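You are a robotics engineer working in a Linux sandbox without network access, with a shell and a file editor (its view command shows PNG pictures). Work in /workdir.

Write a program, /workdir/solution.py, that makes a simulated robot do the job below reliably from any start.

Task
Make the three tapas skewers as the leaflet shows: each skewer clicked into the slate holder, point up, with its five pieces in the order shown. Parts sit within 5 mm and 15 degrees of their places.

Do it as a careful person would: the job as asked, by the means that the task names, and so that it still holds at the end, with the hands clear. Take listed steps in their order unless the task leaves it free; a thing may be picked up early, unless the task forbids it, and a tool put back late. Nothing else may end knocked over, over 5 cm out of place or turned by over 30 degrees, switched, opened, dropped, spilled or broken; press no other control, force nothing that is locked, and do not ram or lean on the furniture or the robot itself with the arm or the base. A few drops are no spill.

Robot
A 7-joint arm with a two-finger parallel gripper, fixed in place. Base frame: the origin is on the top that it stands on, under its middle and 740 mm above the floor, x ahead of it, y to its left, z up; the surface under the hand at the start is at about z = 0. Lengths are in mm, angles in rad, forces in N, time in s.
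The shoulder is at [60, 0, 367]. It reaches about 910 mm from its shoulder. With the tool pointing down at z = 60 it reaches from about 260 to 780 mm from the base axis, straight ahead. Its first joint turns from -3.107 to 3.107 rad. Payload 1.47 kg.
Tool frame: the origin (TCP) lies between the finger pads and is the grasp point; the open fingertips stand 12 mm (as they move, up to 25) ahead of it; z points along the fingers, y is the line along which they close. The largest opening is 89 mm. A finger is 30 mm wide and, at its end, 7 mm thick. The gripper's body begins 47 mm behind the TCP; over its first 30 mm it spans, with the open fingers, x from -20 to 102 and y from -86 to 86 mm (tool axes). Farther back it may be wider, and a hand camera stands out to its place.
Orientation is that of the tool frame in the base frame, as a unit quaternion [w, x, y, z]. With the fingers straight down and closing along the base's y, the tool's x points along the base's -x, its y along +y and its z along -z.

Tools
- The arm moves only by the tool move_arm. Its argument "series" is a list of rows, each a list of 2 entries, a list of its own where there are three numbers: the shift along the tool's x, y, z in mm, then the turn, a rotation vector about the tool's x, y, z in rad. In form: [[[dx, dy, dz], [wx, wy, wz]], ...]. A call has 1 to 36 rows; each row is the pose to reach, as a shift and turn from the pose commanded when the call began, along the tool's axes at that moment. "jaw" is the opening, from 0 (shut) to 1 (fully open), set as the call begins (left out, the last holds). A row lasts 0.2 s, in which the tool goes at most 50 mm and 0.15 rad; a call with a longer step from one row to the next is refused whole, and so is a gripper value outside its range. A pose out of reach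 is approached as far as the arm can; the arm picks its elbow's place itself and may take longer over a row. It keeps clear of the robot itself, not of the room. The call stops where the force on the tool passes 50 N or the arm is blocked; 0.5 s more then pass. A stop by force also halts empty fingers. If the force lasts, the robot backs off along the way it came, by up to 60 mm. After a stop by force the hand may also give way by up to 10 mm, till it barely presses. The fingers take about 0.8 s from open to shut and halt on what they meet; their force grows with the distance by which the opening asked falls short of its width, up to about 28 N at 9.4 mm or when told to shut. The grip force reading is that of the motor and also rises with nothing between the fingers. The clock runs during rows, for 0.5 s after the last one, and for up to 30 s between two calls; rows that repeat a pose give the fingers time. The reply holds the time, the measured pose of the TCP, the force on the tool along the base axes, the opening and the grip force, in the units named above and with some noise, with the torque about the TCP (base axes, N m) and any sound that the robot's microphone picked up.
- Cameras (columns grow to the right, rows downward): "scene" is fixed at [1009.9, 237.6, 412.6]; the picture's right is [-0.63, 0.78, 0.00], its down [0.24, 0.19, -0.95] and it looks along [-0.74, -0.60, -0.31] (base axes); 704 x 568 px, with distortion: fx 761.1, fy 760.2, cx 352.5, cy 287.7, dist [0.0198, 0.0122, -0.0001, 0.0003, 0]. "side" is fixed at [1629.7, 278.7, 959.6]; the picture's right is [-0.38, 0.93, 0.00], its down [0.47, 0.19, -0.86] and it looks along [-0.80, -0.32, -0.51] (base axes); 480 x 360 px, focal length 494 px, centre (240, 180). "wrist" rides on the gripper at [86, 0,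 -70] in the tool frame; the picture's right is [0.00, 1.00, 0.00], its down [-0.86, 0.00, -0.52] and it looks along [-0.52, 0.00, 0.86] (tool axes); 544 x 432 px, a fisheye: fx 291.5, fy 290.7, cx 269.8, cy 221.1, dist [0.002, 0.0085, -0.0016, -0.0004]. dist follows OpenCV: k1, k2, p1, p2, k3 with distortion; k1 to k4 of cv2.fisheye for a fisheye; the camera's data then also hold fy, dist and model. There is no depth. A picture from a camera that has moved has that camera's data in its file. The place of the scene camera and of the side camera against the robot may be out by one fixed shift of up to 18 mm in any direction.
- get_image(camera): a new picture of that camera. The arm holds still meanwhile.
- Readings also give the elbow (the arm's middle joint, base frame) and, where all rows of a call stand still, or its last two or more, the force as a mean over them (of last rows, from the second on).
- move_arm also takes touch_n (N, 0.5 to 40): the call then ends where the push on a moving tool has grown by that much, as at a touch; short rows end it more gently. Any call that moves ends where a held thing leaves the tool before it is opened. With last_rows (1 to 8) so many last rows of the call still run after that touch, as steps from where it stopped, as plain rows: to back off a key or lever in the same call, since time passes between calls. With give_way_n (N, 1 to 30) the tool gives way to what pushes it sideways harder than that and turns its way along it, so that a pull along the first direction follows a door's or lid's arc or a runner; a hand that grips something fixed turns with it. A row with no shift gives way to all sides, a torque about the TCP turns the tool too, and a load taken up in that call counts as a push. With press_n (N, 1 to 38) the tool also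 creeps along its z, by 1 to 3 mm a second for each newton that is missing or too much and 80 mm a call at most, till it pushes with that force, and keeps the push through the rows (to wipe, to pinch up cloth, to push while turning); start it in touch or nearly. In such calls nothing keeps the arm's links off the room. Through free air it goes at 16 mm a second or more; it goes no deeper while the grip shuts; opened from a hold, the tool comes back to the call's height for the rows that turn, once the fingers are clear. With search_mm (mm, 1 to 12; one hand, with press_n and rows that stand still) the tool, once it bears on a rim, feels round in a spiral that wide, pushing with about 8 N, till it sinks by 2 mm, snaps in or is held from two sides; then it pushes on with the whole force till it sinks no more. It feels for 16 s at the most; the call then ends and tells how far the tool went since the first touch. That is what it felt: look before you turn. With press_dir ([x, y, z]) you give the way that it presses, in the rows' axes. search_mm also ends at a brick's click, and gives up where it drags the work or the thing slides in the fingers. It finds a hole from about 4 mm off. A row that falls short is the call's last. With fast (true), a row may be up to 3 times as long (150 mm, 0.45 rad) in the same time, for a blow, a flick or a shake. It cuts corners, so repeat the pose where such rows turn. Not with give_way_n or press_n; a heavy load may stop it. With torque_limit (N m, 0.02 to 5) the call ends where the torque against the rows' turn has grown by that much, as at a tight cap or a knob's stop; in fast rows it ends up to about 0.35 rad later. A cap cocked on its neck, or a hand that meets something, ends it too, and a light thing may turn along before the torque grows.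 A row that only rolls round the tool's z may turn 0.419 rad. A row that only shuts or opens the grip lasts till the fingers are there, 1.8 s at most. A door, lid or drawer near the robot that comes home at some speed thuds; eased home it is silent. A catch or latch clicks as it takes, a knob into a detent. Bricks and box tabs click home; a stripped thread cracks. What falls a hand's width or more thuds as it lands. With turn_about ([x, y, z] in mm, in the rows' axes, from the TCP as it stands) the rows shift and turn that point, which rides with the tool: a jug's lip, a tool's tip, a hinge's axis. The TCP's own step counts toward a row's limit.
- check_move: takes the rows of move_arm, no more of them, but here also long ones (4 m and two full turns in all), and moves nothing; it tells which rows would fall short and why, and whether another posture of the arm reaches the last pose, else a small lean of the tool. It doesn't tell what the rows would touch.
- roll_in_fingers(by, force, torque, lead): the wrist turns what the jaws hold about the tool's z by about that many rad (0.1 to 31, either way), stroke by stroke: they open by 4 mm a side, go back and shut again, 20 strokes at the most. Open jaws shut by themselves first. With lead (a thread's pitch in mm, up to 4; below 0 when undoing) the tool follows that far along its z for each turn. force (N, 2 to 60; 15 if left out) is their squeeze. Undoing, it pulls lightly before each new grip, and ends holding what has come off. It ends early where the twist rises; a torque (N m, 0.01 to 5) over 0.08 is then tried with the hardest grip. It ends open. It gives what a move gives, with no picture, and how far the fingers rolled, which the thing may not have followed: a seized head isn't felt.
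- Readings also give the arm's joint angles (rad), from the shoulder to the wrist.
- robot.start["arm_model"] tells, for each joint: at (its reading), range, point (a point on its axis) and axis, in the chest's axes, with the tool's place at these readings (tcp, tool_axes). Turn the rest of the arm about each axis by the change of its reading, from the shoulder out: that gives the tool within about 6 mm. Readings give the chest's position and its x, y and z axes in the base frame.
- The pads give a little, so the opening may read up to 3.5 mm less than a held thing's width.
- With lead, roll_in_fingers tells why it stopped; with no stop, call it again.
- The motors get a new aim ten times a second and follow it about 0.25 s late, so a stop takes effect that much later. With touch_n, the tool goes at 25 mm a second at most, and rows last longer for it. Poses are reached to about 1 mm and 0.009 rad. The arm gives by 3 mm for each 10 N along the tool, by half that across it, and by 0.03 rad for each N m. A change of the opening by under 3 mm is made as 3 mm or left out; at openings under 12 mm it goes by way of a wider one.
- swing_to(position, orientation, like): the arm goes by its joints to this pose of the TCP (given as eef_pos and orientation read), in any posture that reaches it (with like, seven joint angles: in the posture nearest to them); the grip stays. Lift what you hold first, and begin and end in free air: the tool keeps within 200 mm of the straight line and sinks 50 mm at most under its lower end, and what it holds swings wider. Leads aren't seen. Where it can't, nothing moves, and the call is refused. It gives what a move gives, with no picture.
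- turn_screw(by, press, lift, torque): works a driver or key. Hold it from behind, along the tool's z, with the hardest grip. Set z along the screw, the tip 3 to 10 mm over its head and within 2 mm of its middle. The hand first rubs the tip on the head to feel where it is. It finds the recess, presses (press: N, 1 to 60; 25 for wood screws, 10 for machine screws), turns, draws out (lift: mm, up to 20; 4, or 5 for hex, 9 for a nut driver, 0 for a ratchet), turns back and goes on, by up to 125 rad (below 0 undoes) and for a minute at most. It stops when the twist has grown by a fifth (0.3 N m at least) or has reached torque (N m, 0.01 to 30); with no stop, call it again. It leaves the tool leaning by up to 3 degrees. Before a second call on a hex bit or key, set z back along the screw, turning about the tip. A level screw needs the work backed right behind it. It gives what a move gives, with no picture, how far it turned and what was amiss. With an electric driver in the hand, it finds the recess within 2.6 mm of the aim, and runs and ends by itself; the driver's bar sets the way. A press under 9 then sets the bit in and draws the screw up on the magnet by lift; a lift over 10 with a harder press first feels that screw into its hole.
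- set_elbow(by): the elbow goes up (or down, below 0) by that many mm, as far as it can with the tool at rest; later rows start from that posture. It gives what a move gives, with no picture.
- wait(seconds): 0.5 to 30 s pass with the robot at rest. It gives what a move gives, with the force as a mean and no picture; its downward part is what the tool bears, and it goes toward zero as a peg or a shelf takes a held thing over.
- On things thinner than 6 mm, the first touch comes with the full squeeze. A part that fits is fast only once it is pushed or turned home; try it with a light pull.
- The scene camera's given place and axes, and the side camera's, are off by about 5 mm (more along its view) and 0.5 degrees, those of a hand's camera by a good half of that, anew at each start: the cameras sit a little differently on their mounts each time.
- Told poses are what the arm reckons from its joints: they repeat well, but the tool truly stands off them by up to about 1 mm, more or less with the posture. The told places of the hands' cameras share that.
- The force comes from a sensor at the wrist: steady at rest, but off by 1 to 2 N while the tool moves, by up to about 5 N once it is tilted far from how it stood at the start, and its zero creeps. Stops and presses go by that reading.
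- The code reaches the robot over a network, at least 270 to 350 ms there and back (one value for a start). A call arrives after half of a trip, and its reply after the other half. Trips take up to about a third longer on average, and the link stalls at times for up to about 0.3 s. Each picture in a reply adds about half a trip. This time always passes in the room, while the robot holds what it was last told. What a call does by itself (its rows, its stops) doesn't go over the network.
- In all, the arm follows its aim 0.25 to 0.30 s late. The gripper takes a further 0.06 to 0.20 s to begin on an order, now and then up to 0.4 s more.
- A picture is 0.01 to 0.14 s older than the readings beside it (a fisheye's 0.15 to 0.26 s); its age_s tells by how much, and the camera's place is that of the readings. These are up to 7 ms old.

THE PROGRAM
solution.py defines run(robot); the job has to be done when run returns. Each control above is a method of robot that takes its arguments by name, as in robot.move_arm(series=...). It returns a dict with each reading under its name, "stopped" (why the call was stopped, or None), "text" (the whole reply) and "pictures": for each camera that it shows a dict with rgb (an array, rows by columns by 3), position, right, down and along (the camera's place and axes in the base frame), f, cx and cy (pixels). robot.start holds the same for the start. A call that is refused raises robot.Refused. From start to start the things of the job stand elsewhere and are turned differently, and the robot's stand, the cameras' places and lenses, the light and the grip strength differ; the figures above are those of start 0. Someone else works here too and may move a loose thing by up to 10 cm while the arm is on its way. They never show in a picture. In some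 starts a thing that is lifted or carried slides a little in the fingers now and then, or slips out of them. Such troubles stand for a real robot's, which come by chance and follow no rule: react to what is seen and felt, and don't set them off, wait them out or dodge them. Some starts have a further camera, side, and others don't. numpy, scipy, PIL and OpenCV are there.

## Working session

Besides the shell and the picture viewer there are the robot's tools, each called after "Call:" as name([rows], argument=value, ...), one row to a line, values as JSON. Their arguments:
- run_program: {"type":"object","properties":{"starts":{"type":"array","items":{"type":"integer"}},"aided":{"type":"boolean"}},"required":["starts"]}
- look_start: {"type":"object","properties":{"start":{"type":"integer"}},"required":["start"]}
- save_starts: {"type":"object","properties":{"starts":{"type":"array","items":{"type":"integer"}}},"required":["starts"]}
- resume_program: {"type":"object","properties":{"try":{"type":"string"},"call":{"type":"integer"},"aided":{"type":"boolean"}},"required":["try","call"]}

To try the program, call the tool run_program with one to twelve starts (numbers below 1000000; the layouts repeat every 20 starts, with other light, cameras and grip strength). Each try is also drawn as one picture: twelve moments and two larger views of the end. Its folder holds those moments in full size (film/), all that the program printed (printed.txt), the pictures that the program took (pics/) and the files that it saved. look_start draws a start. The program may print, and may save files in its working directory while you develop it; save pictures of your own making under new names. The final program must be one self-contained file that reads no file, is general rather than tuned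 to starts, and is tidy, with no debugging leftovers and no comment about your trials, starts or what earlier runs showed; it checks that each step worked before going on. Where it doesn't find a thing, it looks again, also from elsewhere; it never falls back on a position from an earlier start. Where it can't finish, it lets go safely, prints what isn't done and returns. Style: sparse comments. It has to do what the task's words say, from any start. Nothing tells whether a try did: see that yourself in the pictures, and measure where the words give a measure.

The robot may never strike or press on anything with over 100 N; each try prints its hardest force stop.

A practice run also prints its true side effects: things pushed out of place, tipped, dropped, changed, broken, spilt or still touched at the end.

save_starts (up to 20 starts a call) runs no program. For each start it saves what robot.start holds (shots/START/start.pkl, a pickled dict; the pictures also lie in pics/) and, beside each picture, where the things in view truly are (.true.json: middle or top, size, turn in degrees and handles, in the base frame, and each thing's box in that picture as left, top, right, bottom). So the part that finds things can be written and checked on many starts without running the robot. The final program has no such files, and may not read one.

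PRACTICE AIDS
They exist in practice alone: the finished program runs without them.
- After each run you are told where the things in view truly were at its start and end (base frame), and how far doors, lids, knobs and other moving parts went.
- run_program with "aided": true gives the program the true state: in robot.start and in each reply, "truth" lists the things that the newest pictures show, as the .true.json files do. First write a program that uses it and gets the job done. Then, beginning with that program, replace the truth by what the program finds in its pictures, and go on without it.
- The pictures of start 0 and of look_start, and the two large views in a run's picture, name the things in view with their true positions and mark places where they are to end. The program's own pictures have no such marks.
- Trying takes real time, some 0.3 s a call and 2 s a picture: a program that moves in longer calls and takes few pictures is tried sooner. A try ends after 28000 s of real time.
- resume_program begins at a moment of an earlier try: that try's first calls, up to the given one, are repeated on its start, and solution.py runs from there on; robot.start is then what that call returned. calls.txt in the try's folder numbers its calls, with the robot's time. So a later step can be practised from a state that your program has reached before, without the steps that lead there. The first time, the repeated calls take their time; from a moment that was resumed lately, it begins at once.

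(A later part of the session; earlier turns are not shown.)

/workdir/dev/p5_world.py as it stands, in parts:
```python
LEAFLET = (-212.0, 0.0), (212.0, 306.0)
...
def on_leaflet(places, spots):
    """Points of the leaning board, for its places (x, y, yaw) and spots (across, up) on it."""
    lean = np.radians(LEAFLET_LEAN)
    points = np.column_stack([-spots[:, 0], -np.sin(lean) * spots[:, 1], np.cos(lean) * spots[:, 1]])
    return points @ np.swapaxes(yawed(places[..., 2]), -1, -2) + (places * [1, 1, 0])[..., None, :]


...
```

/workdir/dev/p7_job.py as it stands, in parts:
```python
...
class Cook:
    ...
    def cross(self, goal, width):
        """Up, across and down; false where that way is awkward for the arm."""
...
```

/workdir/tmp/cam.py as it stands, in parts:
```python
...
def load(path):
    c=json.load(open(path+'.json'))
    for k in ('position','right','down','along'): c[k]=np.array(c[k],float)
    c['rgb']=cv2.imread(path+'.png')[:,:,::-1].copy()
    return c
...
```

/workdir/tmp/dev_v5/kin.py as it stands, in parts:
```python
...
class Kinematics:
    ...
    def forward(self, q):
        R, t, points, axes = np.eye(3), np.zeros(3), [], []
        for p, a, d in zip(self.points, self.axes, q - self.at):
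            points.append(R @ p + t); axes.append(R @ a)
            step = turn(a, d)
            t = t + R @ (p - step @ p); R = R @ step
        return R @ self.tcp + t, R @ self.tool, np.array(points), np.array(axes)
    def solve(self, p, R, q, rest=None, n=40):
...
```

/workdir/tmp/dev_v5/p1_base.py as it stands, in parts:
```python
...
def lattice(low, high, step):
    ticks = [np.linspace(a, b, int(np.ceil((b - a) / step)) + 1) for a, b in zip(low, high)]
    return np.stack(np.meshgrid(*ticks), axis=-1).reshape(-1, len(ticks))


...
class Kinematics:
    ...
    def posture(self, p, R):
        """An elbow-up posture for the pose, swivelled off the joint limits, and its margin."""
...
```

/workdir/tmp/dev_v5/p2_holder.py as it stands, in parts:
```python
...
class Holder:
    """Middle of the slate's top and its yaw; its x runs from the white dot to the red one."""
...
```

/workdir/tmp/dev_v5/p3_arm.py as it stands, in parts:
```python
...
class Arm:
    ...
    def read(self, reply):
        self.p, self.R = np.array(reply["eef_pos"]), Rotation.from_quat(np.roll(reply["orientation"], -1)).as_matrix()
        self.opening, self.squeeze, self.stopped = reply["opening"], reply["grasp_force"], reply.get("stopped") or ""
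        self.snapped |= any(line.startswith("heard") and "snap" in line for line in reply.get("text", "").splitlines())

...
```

```bash
cd /workdir && cat dev/p2_holder.py dev/p4_pieces.py
```

```text
def is_slate(view, holder):
    """Whether the supposed holder is dark nearly all over."""
    top = holder.top + lattice((-100, -36, 0), (100, 18, 0), 10) @ yawed(holder.yaw).T
    return np.percentile(view.at(view.rgb, top)[:, 1], 75) < 0.7 * view.at(view.rgb, holder.dots())[2, 1]


def spot_holder(view):
    """The holder, roughly, by its red, yellow and white dots; or None."""
    step = 1.5
    grid = level_grid(np.append(view.eye[:2], HOLDER_SIZE[2]), 450, step)
    top = view.at(view.rgb, grid) + 4
    spot, around = ring_mean(top, -1, 4 / step), ring_mean(top, 9 / step, 13 / step)
    contrast = np.log(spot[..., 0] / around.max(axis=2))
    kinds = {"red": [], "yellow": [], "white": []}
    for i in peaks(contrast, 0.35, 6)[:200]:
        r, g, b = spot[i]
        kind = "red" if r > 1.35 * g else "yellow" if g > 1.5 * b else "white"
        kinds[kind].append((grid[i], contrast[i]))
    best, best_score = None, 0.0
    for (red, a), (yellow, b) in itertools.product(kinds["red"], kinds["yellow"]):
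        if abs(np.linalg.norm(red - yellow) - HOLE_PITCH) < 5:
            for white, c in kinds["white"]:
                if np.linalg.norm(red + white - 2 * yellow) < 6 and min(a, b, c) > best_score:
                    holder = Holder.from_dots(np.array([red, yellow, white]))
                    if is_slate(view, holder):
                        best, best_score = holder, min(a, b, c)
    return best


def dot_place(view, guess):
    """The middle of the dot near the guess, or None if it isn't seen whole."""
    step = 0.33
    grid = level_grid(guess, 15, step)
    red = cv2.GaussianBlur(view.at(view.rgb, grid)[..., 0], (0, 0), 1.0)
    slate, bright = np.percentile(red, [35, 96])
    _, _, stats, centres = cv2.connectedComponentsWithStats((red > (slate + bright) / 2).astype(np.uint8))
    for (x, y, w, h, area), centre in zip(stats[1:], centres[1:]):
        round_enough = np.abs(np.array([w, h, 2 * np.sqrt(area / np.pi)]) * step - 2 * DOT_RADIUS).max() < 1.8
        if round_enough and bright > 1.4 * slate and min(x, y) > 0 and max(x + w, y + h) < len(red):
            return grid[0, 0] + np.append(centre * step, 0)
    return None


def dot_near(view, guess):
    places = (dot_place(view, guess + shift) for shift in [0, *8 * heading(np.arange(0, 360, 60))])
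    return next((place for place in places if place is not None), None)


class Holder:
    """Middle of the slate's top and its yaw; its x runs from the white dot to the red one."""

    def __init__(self, top, yaw):
        self.top, self.yaw = top, yaw

    @classmethod
    def from_dots(cls, dots):
        yaw = bearing(dots[0] - dots[2])
        return cls(dots.mean(axis=0) - DOT_OFFSET * heading(yaw + 90), yaw)

    def place(self, x, y=0.0, z=0.0):
        return self.top + yawed(self.yaw) @ [x, y, z]

    def hole(self, index):
        return self.place((1 - index) * HOLE_PITCH)

    def dots(self):
        return np.array([self.place((1 - index) * HOLE_PITCH, DOT_OFFSET) for index in range(3)])


def finger_offset(views):
    """How far to the side of the tool's axis the middle between the fingers shows."""
    step = 0.1
    y, z = np.meshgrid(np.arange(-700, 701) * step, np.arange(-15, 8, 2.0))
    lines = np.dstack([np.full_like(y, 15), y, z])
    shade = np.mean([np.log(view.at(view.rgb, view.p + lines @ view.R.T)[..., 1] + 10) for view in views], axis=0)
    match = sum(np.convolve(edges, -edges) for edges in np.gradient(cv2.GaussianBlur(shade, (0, 0), 2), axis=1))
    middle = len(match) // 2
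    return (match[middle - 50:middle + 51].argmax() - 50) * step / 2


def calibrate(views, holder):
    """The camera's mount error and the holder, from the dots in views from several sides."""
    seen = [(view, i, dot_near(view, dot)) for view in views for i, dot in enumerate(holder.dots())]
    seen = [(view, i, view.project(place)) for view, i, place in seen if place is not None]
    if len(seen) < 9:
        raise Trouble("the holder's dots are not seen well enough")

    def misfit(x):
        dots = Holder(x[6:9], x[9]).dots()
        for view in views:
            view.remount(x[:6])
        errors = [view.project(dots[i]) - pixel for view, i, pixel in seen]
        priors = [x[:3] / 0.005, x[3:6] / 3.0, [(x[8] - HOLDER_SIZE[2]) / 1.0]]
        return np.concatenate(errors + [0.3 * np.concatenate(priors)])

    fit = least_squares(misfit, np.concatenate([np.zeros(6), holder.top, [holder.yaw]]),
                        x_scale=[0.003] * 3 + [1.0] * 7, loss="soft_l1")
    if np.abs(misfit(fit.x)).max() > 3:
        raise Trouble("the views of the holder disagree")
    return fit.x[:6] - [0, 0, 0, finger_offset(views), 0, 0], Holder(fit.x[6:9], fit.x[9])


CIRCLE = heading(np.arange(5, 366, 20.0))


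def silhouettes(kind, centres, frames, eye):
    """Closed outlines of a shape as seen from the eye, for many places at once."""
    shape, sight = SHAPES[kind], centres - eye
    along = unit(sight)
    across = unit(np.cross(along, [0.6, 0.8, 0.0]))
    normals = CIRCLE @ np.stack([across, np.cross(along, across), along], axis=1)
    normals = (normals - (along * shape.radius / np.linalg.norm(sight, axis=1)[:, None])[:, None]) @ frames
    half = shape.height / 2
    if kind == "cheese":
        points = np.sign(normals) * [shape.radius, shape.radius, half]
    else:
        c2, flat = half ** 2 / (1 - (shape.end / shape.radius) ** 2), np.hypot(normals[..., :1], normals[..., 1:2])
        steep = normals[..., 2:]
        z = np.clip(c2 * steep / np.sqrt(c2 * steep ** 2 + (shape.radius * flat) ** 2), -half, half)
        points = np.dstack([normals[..., :2] / flat * shape.radius * np.sqrt(1 - z * z / c2), z])
    return centres[:, None] + points @ frames.transpose(0, 2, 1)


def edge_strength(view, curves, steps):
    """Mean strength, 0 to 1, of the picture's edges along each of the curves."""
    pixels = view.project(curves)
    runs = np.diff(pixels, axis=1)[:, :, None]
    length = np.linalg.norm(runs, axis=-1) + 1e-6
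    pixels = (pixels[:, :-1, None] + runs * (np.arange(steps)[:, None] + 0.5) / steps).reshape(len(curves), -1, 2)
    dx, dy = (sample(image, pixels).reshape(runs.shape[:2] + (steps, 3)) for image in view.slopes)
    across = np.linalg.norm(dx * runs[..., 1:] - dy * runs[..., :1], axis=-1) / length
    along = np.linalg.norm(dx * runs[..., :1] + dy * runs[..., 1:], axis=-1) / length
    strength = np.maximum(across - 0.7 * along, 0)
    return ((strength / (strength + 0.12)).mean(axis=2) * length[..., 0]).sum(axis=1) / length.sum(axis=(1, 2))


def woodiness(view, shafts, axes):
    """How far shafts through the points stand out from what is beside them."""
    side = 4.5 * unit(np.cross(shafts - view.eye, axes))
    left, middle, right = (view.at(view.wood, shafts + k * side) for k in (-1, 0, 1))
    return view.at(view.free, shafts) * np.clip(middle - np.maximum(left, right), 0, 0.5)


def evidence(view, kind, centres, frames):
    """How well the outline and the bore's mouth, or a fallen skewer's shaft, show; for many places at once."""
    shape, axes = SHAPES[kind], frames[:, :, 2]
    facing = (unit(view.eye - centres) * axes).sum(axis=1)
    ends = centres + np.sign(facing)[:, None] * axes * shape.height / 2

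    def on_end(curve):
        return ends[:, None] + curve @ frames.transpose(0, 2, 1)

    def red(radius):
        return np.median(view.at(view.tint, on_end(CIRCLE * radius)) @ [0.5, 0, 1], axis=1)

    outline = edge_strength(view, silhouettes(kind, centres, frames, view.eye), 5 if kind == "cheese" else 2)
    if shape.end > 0.9 * shape.radius:
        rim = heading(np.arange(45, 406, 90.0)) * np.sqrt(2) if kind == "cheese" else CIRCLE
        outline = 0.6 * outline + 0.4 * edge_strength(view, on_end(rim * shape.end), 36 // (len(rim) - 1))
    if kind == "skewer":
        along = shape.height / 2 + SHAFT_LENGTH * np.linspace(0.05, 0.85, 14)
        shafts = centres[:, None] + axes[:, None] * along[:, None]
        return outline, 3 * woodiness(view, shafts, axes[:, None]).mean(axis=1) * (1 - np.abs(axes[:, 2]))
    mouth = edge_strength(view, on_end(CIRCLE[::2] * shape.bore), 2) * np.clip(3 * np.abs(facing) - 0.5, 0, 1)
    if kind in BALLS:
        # A bore is dark, which tells it from a highlight.
        mouth *= np.clip((red(1.4 * shape.bore) - red(0.5 * shape.bore)) / 0.3, 0, 1)
    return outline, mouth


class Piece:
    """A piece, or a skewer's handle, by its middle and its axes; the third runs along the bore or to the point."""

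    def __init__(self, kind, centre, frame=np.eye(3)):
        self.kind, self.shape, self.centre, self.frame = kind, SHAPES[kind], np.array(centre, float), frame
        self.rounded = self.shape.end < 0.9 * self.shape.radius
        self.outline = self.mouth = self.off_colour = self.merit = 0.0
        self.examined = False

    @property
    def upright(self):
        return abs(self.frame[2, 2]) > 0.97

    @property
    def foot(self):
        return self.centre - UP * self.extent(UP)

    def moved(self, p, R):
        return Piece(self.kind, p + R @ self.centre, R @ self.frame)

    def confirms(self, expected, off_colour):
        return self.outline > 0.2 and self.off_colour < off_colour and apart(self.centre, expected.centre) < 4

    def extent(self, direction):
        """Half the size along a direction."""
        x, y, z = np.abs(direction @ self.frame)
        across = self.shape.radius * (x + y if self.kind == "cheese" else np.hypot(x, y))
        along = z * self.shape.height / 2
        return np.hypot(across, along) if self.rounded else across + along

    def balls(self):
        """Balls (x, y, z, radius) that cover it."""
        radius, half = self.shape.radius, self.shape.height / 2
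        if self.kind != "skewer":
            return np.array([[*self.centre, 1.15 * max(radius, half) + 1]])
        along = np.arange(3 - half, half + SHAFT_LENGTH, 4.0)
        return np.column_stack([self.centre + np.outer(along, self.frame[:, 2]), np.where(along < half, radius, 2.0)])

    def fitted(self, views, pose, spread, count=60, rounds=6):
        """The best fitting piece among pose(parameters), which gives centres and frames."""
        def score(tries):
            seen = [evidence(view, self.kind, *pose(tries)) for view in views]
            return np.mean([outline + 0.35 * mouth for outline, mouth in seen], axis=0)

        best, value = climb(score, np.zeros(len(spread)), spread, count, rounds)
        centres, frames = pose(best[None])
        piece = Piece(self.kind, centres[0], frames[0])
        shown = [evidence(view, self.kind, centres, frames) for view in views]
        piece.outline, piece.mouth = np.mean(shown, axis=0)[:, 0]
        piece.off_colour = np.mean([piece.colour_misfit(view) for view in views])
        piece.merit = value - 0.12 * piece.off_colour
        return piece

    def standing(self, views, spread=2.5):
        """Fits the place on its level, and for cheese the turn."""
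        def pose(tries):
            return self.centre + tries * [1, 1, 0], yawed(tries[:, 2]) @ self.frame

        if self.kind == "cheese":
            return self.fitted(views, pose, [spread, spread, 25.0], 160, 7)
        return self.fitted(views, pose, [spread, spread, 0.0])

    def lying(self, views, floor, tilt, yaw, spread):
        """Fits the place and the direction of the axis, which is tilted by about so much."""
        shape, skewer = self.shape, self.kind == "skewer"
        height = 0.96 * shape.radius if tilt > 70 else (shape.radius + shape.height / 2) / 2
        centre = np.append(self.centre[:2], floor + height)

        def pose(tries):
            tilts = turn(np.outer(np.radians(tilt + tries[:, 4]), [0, 1, 0]))
            return centre + tries[:, :3], yawed(yaw + tries[:, 3]) @ tilts

        spreads = [4.0, 4.0, 2.0, spread, 4.0] if skewer else [2.0, 2.0, 0.5, spread, 5.0 * (self.kind in BALLS)]
        return self.fitted(views, pose, spreads, 100, 7 + 5 * skewer)

    def resting(self, views, floor):
        """The best fit among all the ways in which it may have come to rest; only balls rest aslant."""
        if self.kind == "skewer":
            fits = [self.lying(views, floor, 90, yaw, 8) for yaw in range(0, 360, 15)]
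        else:
            fits = [Piece(self.kind, [*self.centre[:2], floor + self.shape.height / 2]).standing(views)]
            fits += [self.lying(views, floor, 90, yaw, 15) for yaw in range(0, 180, 30)]
            fits += [self.lying(views, floor, 50, yaw, 20) for yaw in range(0, 360, 40) if self.kind in BALLS]
        return max(fits, key=lambda piece: piece.merit)

    def tints(self, view):
        outline = silhouettes(self.kind, self.centre[None], self.frame[None], view.eye)[0]
        return view.at(view.tint, np.vstack([self.centre + k * (outline - self.centre) for k in (0.5, 0.7)]))

    def colour_misfit(self, view):
        tints = self.tints(view)
        return np.percentile(np.min([unlike(tints, colour) for colour in self.shape.colours], axis=0), 40)


def blobs(view, least):
    """Places and tints of whatever is about as large as a piece and unlike its surroundings."""
    step = 2.0
    grid = level_grid(np.append(view.eye[:2], 14.0), 0.9 * view.eye[2] + 20, step)
    top = view.at(view.tint, grid)
    inside, smooth = ring_mean(top, 2 / step, 8 / step), cv2.GaussianBlur(top, (0, 0), 1.0)
    shifts = (heading(np.arange(0, 360, 30.0))[:, :2] * 21 / step).round().astype(int)
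    contrast = np.sort([np.linalg.norm((inside - np.roll(smooth, shift, (0, 1))) * [1.5, 1.5, 1], axis=2)
                        for shift in shifts], axis=0)[1:5].mean(axis=0)
    return [(grid[i], inside[i]) for i in peaks(contrast.astype(np.float32), least, 7)
            if min(*i, len(grid) - max(i)) > 21 / step]
```

```bash
cd /workdir && cat dev/p5_world.py dev/dbg.py tmp/post.py tmp/lg.sh; ls runs | tail -20
```

```text
LEAFLET = (-212.0, 0.0), (212.0, 306.0)
LEAFLET_LEAN = 30.0
DARK_PRINT = [((73, 26), (195, 75)), ((-46, 21), (45, 43)), ((-195, 208), (-78, 238))]
PEDESTAL = (-135.0, -132.0, 105.0), (155.0, 132.0, 105.0)
RANGE = 520.0


def on_leaflet(places, spots):
    """Points of the leaning board, for its places (x, y, yaw) and spots (across, up) on it."""
    lean = np.radians(LEAFLET_LEAN)
    points = np.column_stack([-spots[:, 0], -np.sin(lean) * spots[:, 1], np.cos(lean) * spots[:, 1]])
    return points @ np.swapaxes(yawed(places[..., 2]), -1, -2) + (places * [1, 1, 0])[..., None, :]


def border(low, high, step):
    points = lattice(low, high, step)
    return points[(np.isclose(points, low) | np.isclose(points, high))[:, :2].any(axis=1)]


def find_leaflet(views, holder):
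    def match(gap):
        dark = np.vstack([border(np.add(low, 3), np.add(high, -3), 9) for low, high in DARK_PRINT])
        light = np.vstack([border(np.add(low, -gap), np.add(high, gap), 9) for low, high in DARK_PRINT])

        def score(places):
            total = 0.0
            for view, (spots, sign) in itertools.product(views, ((dark, -1), (light, 1))):
                pixels = view.project(on_leaflet(places, spots))
                shade = np.clip(sample(view.tint, pixels)[..., 2] + 0.5, -0.3, 0.3)
                total = total + sign * (shade * sample(view.free, pixels)).mean(axis=1)
            return total / len(views)
        return score

    behind = np.append(holder.place(0, -170)[:2], holder.yaw)
    place, _ = climb(match(7), behind, [50, 30, 8], 500, 5)
    place, quality = climb(match(3), place, [4, 4, 1], 100, 6)
    note("leaflet", place, quality)  #D
    if quality < 0.07:
        raise Trouble("the leaflet is not found")
    return place


def find_trays(views, holder):
    """Middle, half size and yaw of each tray."""
    step = 2.0
    grid = level_grid(holder.top * [1, 1, 0] + 8 * UP, 600, step)
    seen = [view.at(view.free, grid) * unit(view.eye - grid)[..., 2] ** 4 for view in views]
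    blue = sum(w * (view.at(view.tint, grid)[..., 1] > TRAY_BLUE / 2) for view, w in zip(views, seen))
    mask = cv2.morphologyEx((blue > 0.5 * sum(seen) + 0.01).astype(np.uint8), cv2.MORPH_OPEN, np.ones((7, 7)))
    trays = []
    for contour in cv2.findContours(mask, cv2.RETR_EXTERNAL, cv2.CHAIN_APPROX_NONE)[0]:
        middle, size, yaw = cv2.minAreaRect(contour)
        if min(size) * step > 150:
            trays.append(((grid[0, 0] + np.append(middle, 0) * step) * [1, 1, 0], np.array(size) * step / 2, yaw))
    return trays


def find_skewers(views, holder):
    """Places of upright skewers, the plainest first."""
    heights = TRAY_FLOOR + HANDLE_LENGTH + np.linspace(14, 0.8 * SHAFT_LENGTH, 8)

    def score(feet):
        shafts = feet[..., None, :] + np.outer(heights, UP)
        seen = sum(view.at(view.free, shafts).sum(axis=-1) for view in views)
        return sum(woodiness(view, shafts, UP).sum(axis=-1) for view in views) / (seen + len(heights) / 2)

    found = []
    for x in (-330, 0, 330):
        grid = level_grid(holder.place(x, -20) * [1, 1, 0], 190, 2.0)
        for i in peaks(score(grid).astype(np.float32), 0.06, 12)[:6]:
            near = level_grid(grid[i], 2.5, 0.25).reshape(-1, 3)
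            fine = score(near)
            note("skewer?", near[fine.argmax()], round(fine.max(), 2))  #D
            if fine.max() > 0.13 and all(apart(grid[i], other) > 10 for _, other in found):
                found.append((fine.max(), near[fine.argmax()]))
    return [place for _, place in sorted(found, key=lambda pair: -pair[0])]


def showing(views, point):
    """The views in which the hand does not cover the point, the nearest first."""
    views = [view for view in views if view.at(view.free, point + CIRCLE * 5).min() > 0.99]
    return sorted(views, key=lambda view: np.linalg.norm(view.eye - point))


class World:
    """What stands where: the holder, the leaflet, the trays, the skewers and the pieces."""

    def __init__(self):
        self.holder = self.table = self.leaflet = None
        self.trays, self.sockets, self.pieces, self.stacks = [], [], [], {}
        self.dismissed, self.dents = [], []

    def survey(self, views, holder):
        self.leaflet, self.trays, self.pieces = find_leaflet(views, holder), find_trays(views, holder), []
        self.holder, self.table = holder, holder.top[2] - HOLDER_SIZE[2]
        for place in find_skewers(views, holder):
            if self.missing("skewer") and all(apart(place, holder.hole(index)) > 9 for index in self.stacks):
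                sunk = min(apart(place, holder.hole(index)) for index in range(len(ORDERS))) < 6
                centre = place + UP * (self.surface(place) - sunk * (SEAT_DEPTH - 1.5) + HANDLE_LENGTH / 2)
                if near := showing(views, centre):
                    handle = Piece("skewer", centre).standing(near[:3], 2.0)
                    note("handle", handle.centre, np.round([handle.outline, handle.off_colour], 2).tolist())  #D
                    if handle.outline > 0.35 and handle.off_colour < 3.3 and not self.at(handle.centre):
                        self.pieces.append(handle)
        self.sockets = self.sockets or [skewer.foot for skewer in self.pieces]
        for view in views:
            self.observe(view)
        for index, stack in self.stacks.items():
            for kind in ORDERS[index][len(stack):][:1]:
                if self.missing(kind) and self.bears(views, index, kind):
                    stack.append(kind)
        for kind in SHAPES:
            if self.missing(kind):
                self.suspect(views, kind)

    def of_kind(self, kind):
        return [piece for piece in self.pieces if piece.kind == kind]

    def missing(self, kind):
        wanted = sum((["skewer"] + order).count(kind) for order in ORDERS)
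        placed = sum((["skewer"] + stack).count(kind) for stack in self.stacks.values())
        return max(wanted - placed - len(self.of_kind(kind)), 0)

    def at(self, point):
        return next((piece for piece in self.pieces if apart(piece.centre, point) < 4), None)

    def doubts(self, piece):
        """How often a close look has found nothing at its place."""
        return sum(apart(piece.centre, place) < 15 for place in self.dismissed)

    def dented(self, piece, azimuth):
        """How often it has given way to a pinch from about this side."""
        sides = [side for place, side in self.dents if apart(piece.centre, place) < 8]
        return sum(np.cos(np.radians(azimuth - side)) ** 2 for side in sides)

    def forget(self, piece):
        self.pieces = [other for other in self.pieces if apart(other.centre, piece.centre) > 6]

    def surface(self, point):
        if (np.abs((point - self.holder.top) @ yawed(self.holder.yaw))[:2] < HOLDER_SIZE[:2] / 2).all():
            return self.holder.top[2]
        inside = any((np.abs((point - middle) @ yawed(yaw))[:2] < half).all() for middle, half, yaw in self.trays)
        return self.table + TRAY_FLOOR * inside

    def stack_top(self, index):
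        filled = sum(SHAPES[kind].height for kind in self.stacks[index])
        return self.holder.hole(index) + UP * (HANDLE_LENGTH - SEAT_DEPTH + filled)

    def point_of(self, index):
        return self.holder.hole(index) + UP * (HANDLE_LENGTH - SEAT_DEPTH + SHAFT_LENGTH)

    def posts(self):
        """Upright round things as (foot, top, radius)."""
        posts = [(foot, foot[2] + SOCKET_TOP - TRAY_FLOOR, 11.0) for foot in self.sockets]
        for index, stack in self.stacks.items():
            foot = self.holder.hole(index)
            posts += [(foot, self.stack_top(index)[2], 15.0 if stack else 6.0), (foot, self.point_of(index)[2], 2.0)]
        return posts

    def obstacles(self, but=None):
        """Balls (x, y, z, radius) on everything that the hand must keep off, but one piece."""
        size = HOLDER_SIZE / 2 * [1, 1, 0]
        parts = [(self.holder.top + lattice(-size, size, 7) @ yawed(self.holder.yaw).T, 0.0),
                 (on_leaflet(self.leaflet, lattice(*LEAFLET, 11)), 4.0), (lattice(*PEDESTAL, 14), 2.0)]
        for middle, half, yaw in self.trays:
            rim = border([*(2.5 - half), 0], [*(half - 2.5), 0], 3) @ yawed(yaw).T
            parts.append((middle + rim + UP * (self.table + TRAY_RIM - 3), 3.0))
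        for foot, top, radius in self.posts():
            parts.append((lattice(foot, [*foot[:2], max(top - 0.6 * radius, foot[2])], 5), radius))
        balls = [np.column_stack([points, np.full(len(points), radius)]) for points, radius in parts]
        others = [piece for piece in self.pieces if but is None or apart(piece.centre, but.centre) > 6]
        return np.vstack(balls + [piece.balls() for piece in others])

    def shows(self, view):
        """A test of whether a loose piece at a point would show whole, and from above, in the picture."""
        mask = view.free.copy()
        for low in lattice(LEAFLET[0], np.array(LEAFLET[1]) - [106, 102], 106):
            view.cover(mask, on_leaflet(self.leaflet, lattice(low + [0, 6], low + [106, 108], 55)))
        view.cover(mask, lattice(*PEDESTAL, 60))
        feet = [skewer.foot for skewer in self.of_kind("skewer") if skewer.upright]
        for foot, top, radius in self.posts() + [(foot, foot[2] + HANDLE_LENGTH, 6.0) for foot in feet]:
            if radius > 3:
                view.cover(mask, np.vstack([foot + CIRCLE * radius, [*foot[:2], top] + CIRCLE * radius]))

        def test(point, radius=11):
            steep = view.eye[2] - point[2] > 0.75 * np.linalg.norm(view.eye - point)
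            return steep and view.at(mask, point + CIRCLE * radius).min() > 0.99
        return test

    def clear_views(self, views, point):
        """The views in which nothing hides the point, the nearest first."""
        def hidden(view):
            return self.surface(point) < SOCKET_TOP < self.surface(view.on_level(point, self.holder.top[2] + 3))

        return [view for view in showing(views, point) if not hidden(view) and self.shows(view)(point, 2)]

    def ground(self, view, spot):
        """The level on which a thing rests that shows at this spot."""
        level = self.surface(view.on_level(spot, self.holder.top[2] + 10))
        return level if level > SOCKET_TOP else self.surface(spot)

    def observe(self, view):
        """Brings the pieces up to date where the picture shows them well."""
        shown, found = self.shows(view), []
        for spot, tint in blobs(view, 0.15):
            if shown(spot) and apart(spot, self.holder.top) < RANGE:
                level = self.ground(view, spot)
                fits = [Piece(kind, view.on_level(spot, level + SHAPES[kind].height / 2)).standing([view])
                        for kind in FOODS if resembles(tint, kind)]
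                found += [piece for piece in fits if piece.merit > 0.42 and piece.outline > 0.33]
        kept = [piece for piece in self.pieces if piece.kind in FOODS
                and (not shown(piece.centre) or piece.colour_misfit(view) < 2.5)]
        self.pieces = self.of_kind("skewer")
        for piece in sorted(found, key=lambda piece: -piece.merit) + kept:
            if all(apart(piece.centre, other.centre) > 15 for other in self.pieces):
                self.pieces.append(piece)

    def suspect(self, views, kind):
        """Takes the likeliest of the unexplained blobs for the missing things of a kind."""
        def unexplained(piece, others):
            return all(apart(piece.centre, other.centre) > 13 for other in others)

        def likeliest(pieces):
            return sorted(pieces, key=lambda piece: 0.15 * self.doubts(piece) + 0.12 * piece.off_colour - piece.outline)

        hints, fits = [], []
        for view in views:
            shown = self.shows(view)
            for spot, tint in blobs(view, 0.1):
                if shown(spot, 2) and apart(spot, self.holder.top) < RANGE and resembles(tint, kind):
                    hint = Piece(kind, view.on_level(spot, self.ground(view, spot) + SHAPES[kind].radius))
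                    if unexplained(hint, self.pieces):
                        hints.append(hint if kind == "skewer" else hint.standing([view]))
        for hint in likeliest(hints):
            if len(fits) < 12 and unexplained(hint, fits) and (clear := self.clear_views(views, hint.centre)):
                fits.append(hint.resting(clear[:3], hint.centre[2] - hint.shape.radius))
        for piece in likeliest(fits):
            if piece.merit > 0.0: note("   suspect", piece.kind, piece.centre, piece.frame[:, 2], np.round([piece.merit, piece.outline, piece.mouth, piece.off_colour], 2).tolist())  #D
            if self.missing(kind) and piece.merit > 0.05 and unexplained(piece, self.pieces):
                self.pieces.append(piece)

    def bears(self, views, index, kind):
        """Whether the pictures show such a piece on top of what the skewer is known to bear."""
        centre = self.stack_top(index) + UP * SHAPES[kind].height / 2
        if not (near := showing(views, centre)):
            return False
        top = Piece(kind, centre, yawed(self.holder.yaw)).standing(near[:3], 1.0)
        note("on skewer", top.centre - centre, round(bearing(top.frame[:, 0])), np.round([top.merit, top.outline, top.mouth, top.off_colour], 2).tolist())  #D
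        return top.outline > 0.33 and top.off_colour < 2.6 and apart(top.centre, centre) < 4.5


import pickle as _pickle, time as _time
np.set_printoptions(precision=1, suppress=True, linewidth=200)
_LOG = open("log.txt", "w")
_META, _TAG, _TRUTH = [], [""], {}
_STD = ('time_s', 'eef_pos', 'orientation', 'wrist_force', 'wrist_torque', 'opening', 'grasp_force', 'joint angles',
        'elbow', 'chest position', 'chest axes', "joints allow a turn about the tool's z of")


def note(*a):
    print(*a, file=_LOG)
    _LOG.flush()


def tag(*a):
    _TAG[0] = " ".join(str(x) for x in a)
    note("##", _TAG[0])


class _Spy:
    def __init__(self, robot):
        self._r, self.start, self.n, self.last = robot, robot.start, 0, robot.start

    def __getattr__(self, name):
        def call(**kw):
            try:
                r = getattr(self._r, name)(**kw)
            except self._r.Refused as e:
                note("REFUSED", name, e)
                raise
            self.n += 1
            if name == "get_image":
                _META.append(dict(tag=_TAG[0], cam=kw["camera"], truth=r.get("truth"), p=self.last["eef_pos"],
                                  quat=self.last["orientation"], opening=self.last["opening"], n=self.n))
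                _pickle.dump(_META, open("meta.pkl", "wb"))
                if r.get("truth") is not None:
                    _TRUTH["now"] = r["truth"]
                note(self.n, "pic", len(_META) - 1, kw["camera"])
            elif name == "check_move":
                note(self.n, "check", {k: v for k, v in r.items() if k in ("text", "stopped")}, list(r))
            else:
                self.last = r
                extra = [l for l in r["text"].split("\n") if l.split(":")[0] not in _STD]
                note(self.n, name[:5], len(kw.get("series", [])), {k: np.round(v, 2).tolist() for k, v in kw.items() if k not in ("series", "like", "orientation", "position")} or "",
                     "t", r["time_s"], "p", r["eef_pos"], "F", r["wrist_force"], "o", r["opening"], r["grasp_force"],
                     "q", np.array(r["joint angles"]), r["stopped"] or "", extra or "")
            return r
        return getattr(self._r, name) if name == "Refused" else call


_run = run


def run(robot):
    _run(_Spy(robot))
import re,sys,glob,pickle,numpy as np,runpy
g={}; exec(open('dev/p1_base.py').read(),g); K=g['Kinematics'](pickle.load(open('shots/11/start.pkl','rb')))
def swivel(q):
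    p,R,pts,ax=K.forward(q); s,e,w=pts[1],pts[3],pts[5]
    a=g['unit'](w-s); up=g['unit'](g['UP']-a*a[2]); side=np.cross(up,a)
    return np.degrees(np.arctan2((e-s)@side,(e-s)@up))
if __name__=='__main__':
  for run in sys.argv[1:]:
    Q=[(int(m[1]),np.array(m[3].split(),float),eval(m[2])) for m in re.finditer(r'^(\d+) \w+ \d+ .*? p (\[.*?\]) .* q \[(.*?)\]',open(run+'/log.txt').read(),re.M)]
    S=np.array([swivel(q) for n,q,p in Q]); low=np.array([p[2]<160 for n,q,p in Q]); q3=np.array([q[2] for n,q,p in Q]); q1=np.array([q[0] for n,q,p in Q])
    print(run[5:],'swivel',S[low].min().round(),S[low].max().round(),'flipped frac',(np.abs(q3[low])>1.57).mean().round(2),'q1',q1[low].min(),q1[low].max(),'min margin',round(min(K.margin(q) for (n,q,p),l in zip(Q,low) if l),2))
#!/bin/bash
# lg.sh run from to
sed -n "$2,$3p" /workdir/runs/$1/log.txt | grep -v "^   blob" | sed -E "s/ q \[[^]]*\]//; s/\['mean force[^']*'\]//; s/; the commanded pose.*//; s/move_ //" | cut -c1-${4:-190}
029_start35
029_start36
029_start37
030_start36
031_start36
032_start31
032_start36
032_start37
033_start20
033_start27
033_start30
033_start38
033_start39
033_start56
034_start21
034_start22
034_start28
034_start32
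034_start57
034_start76
```

```bash
cd /workdir && grep -l leant runs/*/log.txt; grep -n -B4 -A6 leant runs/034_start28/log.txt | cut -c1-330; ls runs/034_start28 runs/034_start28/film
```

```text
runs/021_start8/log.txt
runs/027_start9/log.txt
runs/034_start28/log.txt
390-228 move_ 10 {'jaw': 0.45} t 445.0 p [251.8, -408.8, 76.5] F [-1.2, 1.8, 0.8] o 39.5 0.1 q [-2.9 -1.1  2.1  2.2  0.5  0.6  1.6]  
391-229 pic 55 wrist
392-seen gherkin [ 250.  -410.6    8.1] [0.53, 0.46, 0.49, 0.86]
393-230 move_ 2  t 447.0 p [254.2, -407.7, 61.5] F [-1.3, 1.7, 0.9] o 39.5 0.0 q [-3.  -1.1  2.1  2.2  0.5  0.6  1.6]  
394:231 move_ 7 {'touch_n': 3} t 449.3 p [256.0, -411.9, 35.4] F [-1.4, 2.0, 0.7] o 39.5 0.0 q [-3.  -1.1  2.2  2.2  0.5  0.5  1.6]  ['the wrist leant on something, up to 18 N']
395-MISHAP a pose is out of reach
396:232 move_ 8  t 451.9 p [258.0, -410.3, 351.7] F [-1.6, 1.6, 0.3] o 39.5 0.1 q [-2.6 -0.8  1.4  2.1  0.2  1.1  1.4]  ['the wrist leant on something, up to 18 N']
397-233 move_ 2 {'jaw': 1.0} t 453.8 p [258.0, -410.4, 351.3] F [-1.5, 1.7, 0.3] o 88.8 0.0 q [-2.6 -0.8  1.4  2.1  0.2  1.1  1.4]  ['mean force: [-1.53, 1.63, 0.39]']
398-234 move_ 1  t 454.9 p [257.7, -410.3, 354.8] F [-1.0, 1.6, 0.5] o 88.8 0.1 q [-2.6 -0.8  1.4  2.1  0.2  1.1  1.4]  
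399-235 swing 0  t 460.1 p [316.1, -333.6, 357.4] F [-0.5, -0.6, 1.7] o 88.8 0.1 q [-1.  -0.1  0.   2.1  0.2  1.3 -2.2]  
400-## survey (0, -40)
401-236 move_ 5  t 461.9 p [307.6, -320.4, 318.5] F [-0.7, -0.3, 1.6] o 88.8 0.0 q [-1.  -0.1  0.   2.2  0.1  1.2 -2.5]  
402-237 pic 56 wrist
--
435-251 move_ 5 {'jaw': 0.45} t 498.6 p [253.9, -408.5, 76.3] F [-1.2, 1.9, 0.5] o 40.0 0.0 q [-2.8 -1.3  2.   2.2  0.8  0.7  1.3]  
436-252 pic 63 wrist
437-seen gherkin [ 249.7 -410.     8.4] [0.51, 0.47, 0.48, 1.09]
438-253 move_ 2  t 500.5 p [254.6, -407.9, 61.8] F [-1.3, 1.8, 0.4] o 40.0 0.1 q [-2.8 -1.3  2.   2.2  0.8  0.7  1.3]  
439:254 move_ 7 {'touch_n': 3} t 502.8 p [255.5, -408.5, 33.4] F [-1.7, 2.0, 0.4] o 40.0 0.0 q [-2.9 -1.3  2.1  2.1  0.9  0.7  1.4]  ['the wrist leant on something, up to 7 N']
440-## between gherkin
441-255 pic 64 wrist
442-seen [ 250.3 -410.5    8.4] [0.26, 0.44, 0.34, 2.47]
443:256 move_ 2 {'jaw': 0.23} t 504.9 p [255.5, -408.6, 33.4] F [-1.4, 1.5, 1.0] o 22.5 5.4 q [-2.9 -1.3  2.1  2.1  0.9  0.7  1.4]  ['mean force: [-1.44, 1.64, 0.8]', 'the wrist leant on something, up to 7 N']
444:257 move_ 2 {'jaw': 0.23} t 506.2 p [255.5, -408.5, 33.4] F [-1.4, 1.5, 1.2] o 22.5 6.1 q [-2.9 -1.3  2.1  2.1  0.9  0.7  1.4]  ['mean force: [-1.37, 1.45, 1.2]', 'the wrist leant on something, up to 5 N']
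445:258 move_ 2 {'jaw': 0.23} t 507.5 p [255.4, -408.2, 33.4] F [-1.0, 1.1, 2.5] o 22.5 5.1 q [-2.9 -1.3  2.1  2.1  0.9  0.7  1.4]  ['mean force: [-1.16, 1.22, 1.87]', 'the wrist leant on something, up to 5 N']
446-## hover gherkin 2
447:259 move_ 36  t 515.8 p [208.9, -309.9, 323.7] F [-0.2, -1.2, 2.9] o 22.5 6.0 q [-0.9 -0.2 -0.6  2.3  0.5  1.4 -2.3]  ['the wrist leant on something, up to 5 N']
448-260 move_ 11  t 518.9 p [205.4, -285.6, 229.5] F [0.9, -0.5, 4.5] o 22.5 5.1 q [-0.8  0.2 -0.5  2.2  0.3  1.5 -3. ]  
449-261 pic 65 wrist
450-drift [[-0.1, 0.0, 0.0], [-0.5, -0.0, 0.0], [-0.6, 0.0, 0.0]]
451-in hand [ 1.3 -0.1  0. ] [0.32, 0.49, 0.32, 2.34]
452-262 move_ 2  t 520.8 p [205.5, -287.2, 227.7] F [1.0, -0.4, 4.4] o 22.5 5.1 q [-0.8  0.2 -0.5  2.2  0.3  1.5 -3. ]  
453-263 move_ 23 {'touch_n': 2.5} t 526.2 p [204.9, -287.3, 121.0] F [0.9, -0.4, 4.2] o 22.5 5.5 q [-0.9  0.4 -0.3  2.2  0.3  1.2 -3.1]  
runs/034_start28:
calls.txt
film
film.png
log.txt
meta.pkl
pics
printed.txt
solution.py

runs/034_start28/film:
00_0s.png
01_27s.png
02_65s.png
03_105s.png
04_134s.png
05_168s.png
06_213s.png
07_267s.png
08_337s.png
09_465s.png
10_588s.png
11_707s.png
```

```bash
cd /workdir && for r in 021_start8 027_start9; do echo $r; grep -n -B3 -A2 leant runs/$r/log.txt | cut -c1-330; done; python - <<'E'
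import pickle,numpy as np
np.set_printoptions(precision=2,suppress=True)
s=pickle.load(open('shots/11/start.pkl','rb'))
for k,v in s['arm_model'].items(): print(k,np.array(v) if not isinstance(v,str) else v)
E
```

```text
021_start8
443-   blob gherkin [ 248.2 -410.7    8.6] [0.53, 0.45, 0.49, 0.82]
444-seen [ 248.2 -410.7    8.6] [0.53, 0.45, 0.49, 0.82]
445-212 move_ 2  t 405.4 p [252.3, -408.2, 61.6] F [-0.2, 0.1, 0.2] o 39.7 0.0 q [-2.9 -1.2  2.1  2.2  0.6  0.6  1.5]  
446:213 move_ 7 {'touch_n': 3} t 407.6 p [253.4, -409.4, 33.5] F [-0.4, 0.0, 0.3] o 39.7 0.0 q [-3.  -1.2  2.2  2.1  0.7  0.6  1.5]  ['the wrist leant on something, up to 9 N']
447-## between gherkin
448-214 pic 50 wrist
449-seen [ 248.7 -410.9    8.6] [0.28, 0.42, 0.35, 2.14]
450:215 move_ 2 {'jaw': 0.3} t 409.7 p [253.0, -409.2, 33.7] F [-0.5, 0.0, 0.2] o 26.7 0.1 q [-3.  -1.2  2.2  2.1  0.6  0.6  1.5]  ['mean force: [-0.45, 0.04, 0.12]', 'the wrist leant on something, up to 9 N']
451:216 move_ 2 {'jaw': 0.25} t 411.1 p [253.4, -409.1, 33.5] F [-0.4, -0.2, 0.6] o 22.9 2.7 q [-3.  -1.2  2.2  2.1  0.7  0.6  1.5]  ['mean force: [-0.37, -0.04, 0.31]', 'the wrist leant on something, up to 9 N']
452:217 move_ 2 {'jaw': 0.25} t 412.4 p [253.4, -409.1, 33.5] F [-0.5, 0.0, 0.5] o 22.9 2.4 q [-3.  -1.2  2.2  2.1  0.7  0.6  1.5]  ['mean force: [-0.31, -0.07, 0.45]', 'the wrist leant on something, up to 5 N']
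453:218 move_ 2 {'jaw': 0.3} t 413.9 p [253.4, -409.2, 33.0] F [-0.2, 0.0, 0.2] o 26.4 0.0 q [-3.  -1.2  2.2  2.1  0.7  0.6  1.5]  ['mean force: [-0.32, -0.08, 0.18]', 'the wrist leant on something, up to 7 N']
454:219 move_ 2 {'jaw': 0.23} t 415.3 p [252.6, -408.9, 33.1] F [-0.9, -0.4, 1.0] o 22.3 4.0 q [-3.  -1.2  2.2  2.1  0.7  0.6  1.5]  ['mean force: [-0.53, -0.24, 0.57]', 'the wrist leant on something, up to 8 N']
455:220 move_ 2 {'jaw': 0.23} t 416.5 p [252.7, -408.9, 33.1] F [-1.0, -0.4, 1.1] o 22.3 4.7 q [-3.  -1.2  2.2  2.1  0.7  0.6  1.5]  ['mean force: [-0.78, -0.25, 1.25]', 'the wrist leant on something, up to 6 N']
456-## hover gherkin 2
457:221 move_ 36  t 424.8 p [209.5, -309.4, 323.5] F [-0.2, -0.1, -0.1] o 22.3 3.7 q [-0.3 -0.3 -1.1  2.3  0.3  1.4 -2.2]  ['the wrist leant on something, up to 5 N']
458-222 move_ 11  t 427.8 p [204.5, -284.4, 229.5] F [0.0, 0.2, -0.4] o 22.3 4.3 q [-0.3  0.3 -1.   2.2  0.3  1.5 -3.1]  
459-223 pic 51 wrist
027_start9
298-155 move_ 4  t 376.9 p [-210.6, -405.0, 61.9] F [0.1, -0.3, 0.0] o 11.6 27.8 q [-1.7  0.9 -0.6  1.7  0.6  1.1 -0. ]  
299-156 move_ 36  t 385.1 p [-198.3, -386.5, 116.1] F [0.5, -0.7, 0.5] o 11.6 27.7 q [-2.1  1.1 -0.6  1.3  1.   2.  -2.9]  
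300-157 move_ 2  t 386.5 p [-198.5, -385.8, 81.0] F [0.0, -0.5, 0.4] o 11.6 27.9 q [-2.1  1.2 -0.6  1.2  1.   2.  -2.9]  
301:158 move_ 23 {'touch_n': 2} t 390.9 p [-200.0, -388.5, 52.9] F [0.4, -0.4, 0.5] o 11.6 28.1 q [-2.1  1.3 -0.6  1.2  1.   2.  -2.9] stopped in row 17: the arm was blocked; the commanded pose is now the measured one ['the wrist leant on something, up to 43 N', 'hardest press of base, trunk or arm so far: 31 N', 'stops so far: 
302:159 move_ 2 {'jaw': 0.27} t 392.6 p [-200.0, -388.5, 53.0] F [-0.1, -0.5, 0.3] o 23.6 0.1 q [-2.1  1.3 -0.6  1.2  1.   2.  -2.9]  ['mean force: [0.11, -0.51, 0.27]', 'the wrist leant on something, up to 5 N', 'hardest press of base, trunk or arm so far: 31 N', 'stops so far: 1']
303-grasp [-175.  -386.3   24.3] 40 28 41.5 13.0
304-## look skewer
at [-0.87  0.02  0.    2.09  0.    1.03  2.28]
range [[-3.05  3.05]
 [-2.02  2.06]
 [-3.05  3.05]
 [-0.05  3.16]
 [-3.05  3.05]
 [-1.66  3.11]
 [-3.05  3.05]]
point [[  60.     0.     0. ]
 [  60.     0.     0. ]
 [  63.6   -4.3  293. ]
 [  97.7  -44.2  292. ]
 [ 314.6 -298.1  183.5]
 [ 314.6 -298.1  183.5]
 [ 364.  -355.9   86.4]]
axis [[ 0.    0.    1.  ]
 [ 0.76  0.65  0.  ]
 [ 0.01 -0.01  1.  ]
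 [ 0.76  0.65  0.  ]
 [ 0.56 -0.65 -0.51]
 [ 0.76  0.65  0.  ]
 [ 0.    0.   -1.  ]]
slides [False False False False False False False]
tcp [ 364.  -355.8  -63.4]
tool_axes [[-1.  0.  0.]
 [ 0.  1.  0.]
 [ 0.  0. -1.]]
```

```bash
cd /workdir && grep -n -m3 -E "^leaflet|^cal" runs/034_start28/log.txt; grep -n -E "^leaflet|^cal|^## aside|^## rearr" runs/027_start9/log.txt; cat > tmp/limbs.py <<'E'
import re,sys,pickle,numpy as np
g={'note':lambda *a:None}
for f in ('p1_base','p2_holder','p3_arm','p4_pieces','p5_world'): exec(open(f'dev/{f}.py').read(),g)
globals().update(g)
np.set_printoptions(precision=1,suppress=True,linewidth=200)
K=Kinematics(pickle.load(open('shots/11/start.pkl','rb')))
def refine(q,p,R):
    for i in range(20):
        at,tool,points,axes=K.forward(q)
        e=np.append((p-at)/300,Rotation.from_matrix(R@tool.T).as_rotvec())
        J=np.vstack([np.cross(axes,at-points).T/300,axes.T])
        q=q+J.T@np.linalg.solve(J@J.T+1e-3*np.eye(6),e)
    return q
def load(run):
    log=open(run+'/log.txt').read(); meta=pickle.load(open(run+'/meta.pkl','rb'))
    Q={int(m[1]):np.array(m[3].split(),float) for m in re.finditer(r'^(\d+) \w+ \d+ .*? p (\[.*?\]) .* q \[(.*?)\]',log,re.M)}
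    leaf=np.array(re.search(r'^leaflet \[(.*?)\]',log,re.M)[1].split(),float)
    m=re.search(r'^cal \[.*?\] \[(.*?)\] (\S+)',log,re.M); H=Holder(np.array(m[1].split(),float),float(m[2]))
    return log,meta,Q,leaf,H
if __name__=='__main__':
  for run in sys.argv[1:]:
    log,meta,Q,leaf,H=load(run); L=on_leaflet(leaf,lattice(*LEAFLET,8))
    for m in meta:
        if m['tag'].startswith('between'):
            n=max(k for k in Q if k<m['n']); R=Rotation.from_quat(np.roll(m['quat'],-1)).as_matrix(); p=np.array(m['p'])
            q=refine(Q[n],p,R); _,_,pts,ax=K.forward(q)
            d=lambda x:np.linalg.norm(L-x,axis=1).min().round()
            leant='leant' in re.search(rf'^{n} .*$',log,re.M)[0]
            qm,_=K.posture(p,R); _,_,pm,am=K.forward(qm)
            if d(pts[5])<150 or leant: print(run[5:],n,m['tag'],'LEANT' if leant else '', 'w',pts[5],'d w,w+-60,fl',d(pts[5]),d(pts[5]+60*ax[5]),d(pts[5]-60*ax[5]),d(pts[6]),d(pts[6]-97*R[:,2]),'| model',d(pm[5]),d(pm[5]+60*am[5]),d(pm[5]-60*am[5]),qm)
E
python tmp/limbs.py runs/034* runs/033* runs/021_start8
```

```text
29:cal [-0.9  1.   5.6  0.9 -0.8  5.2] [ 275.8 -280.2   32.1] -0.02 [134.  149.5 144.3]
30:leaflet [ 275.6 -444.8   -0.3] 0.18921567
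421:cal [-1.7  3.6  5.   0.8 -1.   4.6] [ 275.8 -280.2   32.4] 0.1 [132.  146.7 141.5]
27:cal [ 3.1  1.7 -1.7 -0.7  0.9 -3.2] [ 175.1 -329.9   32.5] -0.09 [115.8 132.7 122.2]
28:leaflet [ 173.6 -495.8   -0.3] 0.14850445
122:cal [ 2.4  1.4 -2.2 -0.5  0.9 -3.3] [ 175.3 -330.1   32.6] 0.03 [118.  135.1 125.1]
123:leaflet [ 173.6 -495.7   -0.1] 0.14292261
188:cal [ 2.9  0.7 -2.  -0.6  1.1 -2.8] [ 175.  -330.2   32.3] -0.04 [112.8 129.1 119.4]
189:leaflet [ 173.4 -495.5   -0.2] 0.15788545
290:## rearrange skewer -149 -22 65 6.2
297:## aside skewer [-175.  -386.3   24.3] 0 65
551:## rearrange gherkin -82 -12 65 6.7
558:## aside gherkin [-125.  -410.9   12.3] 0 65
664:## rearrange green olive 21 -12 65 8.7
671:## aside green olive [ 425.1 -264.    17.3] 100 65
774:## rearrange black olive -25 -12 65 6.4
781:## aside black olive [ 425.1 -264.    15.3] 100 65
034_start21 229 between green olive  w [ 478.9 -425.5  254.9] d w,w+-60,fl 145.0 197.0 94.0 133.0 120.0 | model 165.0 209.0 128.0 [-0.8  1.2  0.1  1.1  0.4  1.3 -2.5]
034_start28 200 between tomato  w [ -39.7 -476.7  272.4] d w,w+-60,fl 149.0 133.0 183.0 85.0 87.0 | model 150.0 135.0 184.0 [-2.4  1.   0.8  1.8 -0.6  1.4 -2.7]
034_start28 215 between green olive  w [ 480.  -424.6  255.2] d w,w+-60,fl 146.0 198.0 95.0 133.0 121.0 | model 166.0 211.0 129.0 [-0.8  1.2  0.1  1.1  0.4  1.3 -2.5]
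034_start28 254 between gherkin LEANT w [ 360.5 -261.2  217.8] d w,w+-60,fl 268.0 261.0 275.0 148.0 212.0 | model 244.0 281.0 207.0 [-0.6  0.7 -0.3  2.1 -0.8  0.6  2.5]
034_start32 192 between tomato  w [ -39.5 -475.6  273.6] d w,w+-60,fl 149.0 134.0 182.0 84.0 86.0 | model 150.0 137.0 183.0 [-2.4  1.   0.8  1.8 -0.6  1.4 -2.7]
034_start32 207 between green olive  w [ 481.3 -424.8  256.5] d w,w+-60,fl 147.0 199.0 97.0 133.0 122.0 | model 166.0 211.0 128.0 [-0.8  1.2  0.1  1.1  0.3  1.3 -2.5]
034_start57 179 between tomato  w [  29.4 -476.9  276.1] d w,w+-60,fl 140.0 116.0 181.0 87.0 89.0 | model 152.0 138.0 186.0 [-2.3  1.   0.7  1.8 -0.5  1.3 -2.7]
033_start20 234 between green olive  w [ 480.5 -425.9  255.8] d w,w+-60,fl 146.0 198.0 97.0 132.0 120.0 | model 165.0 209.0 128.0 [-0.8  1.2  0.1  1.1  0.4  1.3 -2.5]
033_start27 195 between green olive  w [ 480.  -427.   254.4] d w,w+-60,fl 149.0 203.0 99.0 142.0 131.0 | model 170.0 217.0 132.0 [-0.8  1.2  0.1  1.1  0.3  1.3 -2.5]
033_start30 197 between green olive  w [ 381.8 -425.6  256.5] d w,w+-60,fl 146.0 197.0 97.0 131.0 119.0 | model 171.0 212.0 141.0 [-0.9  0.9  0.1  1.6  0.3  1.2 -2.7]
033_start38 192 between green olive  w [ 481.3 -424.9  256.7] d w,w+-60,fl 147.0 199.0 97.0 134.0 122.0 | model 166.0 211.0 129.0 [-0.8  1.2  0.1  1.1  0.3  1.3 -2.5]
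033_start38 284 between tomato  w [   2.2 -449.7  277.9] d w,w+-60,fl 148.0 114.0 194.0 90.0 106.0 | model 166.0 146.0 201.0 [-2.2  0.8  0.5  2.  -0.2  1.1 -2.7]
021_start8 194 between green olive  w [ 480.  -426.2  255.8] d w,w+-60,fl 145.0 197.0 94.0 132.0 121.0 | model 165.0 210.0 128.0 [-0.8  1.2  0.1  1.1  0.3  1.3 -2.5]
021_start8 213 between gherkin LEANT w [ 350.9 -264.8  224. ] d w,w+-60,fl 269.0 267.0 271.0 147.0 212.0 | model 244.0 281.0 207.0 [-0.6  0.7 -0.3  2.1 -0.8  0.6  2.5]
```

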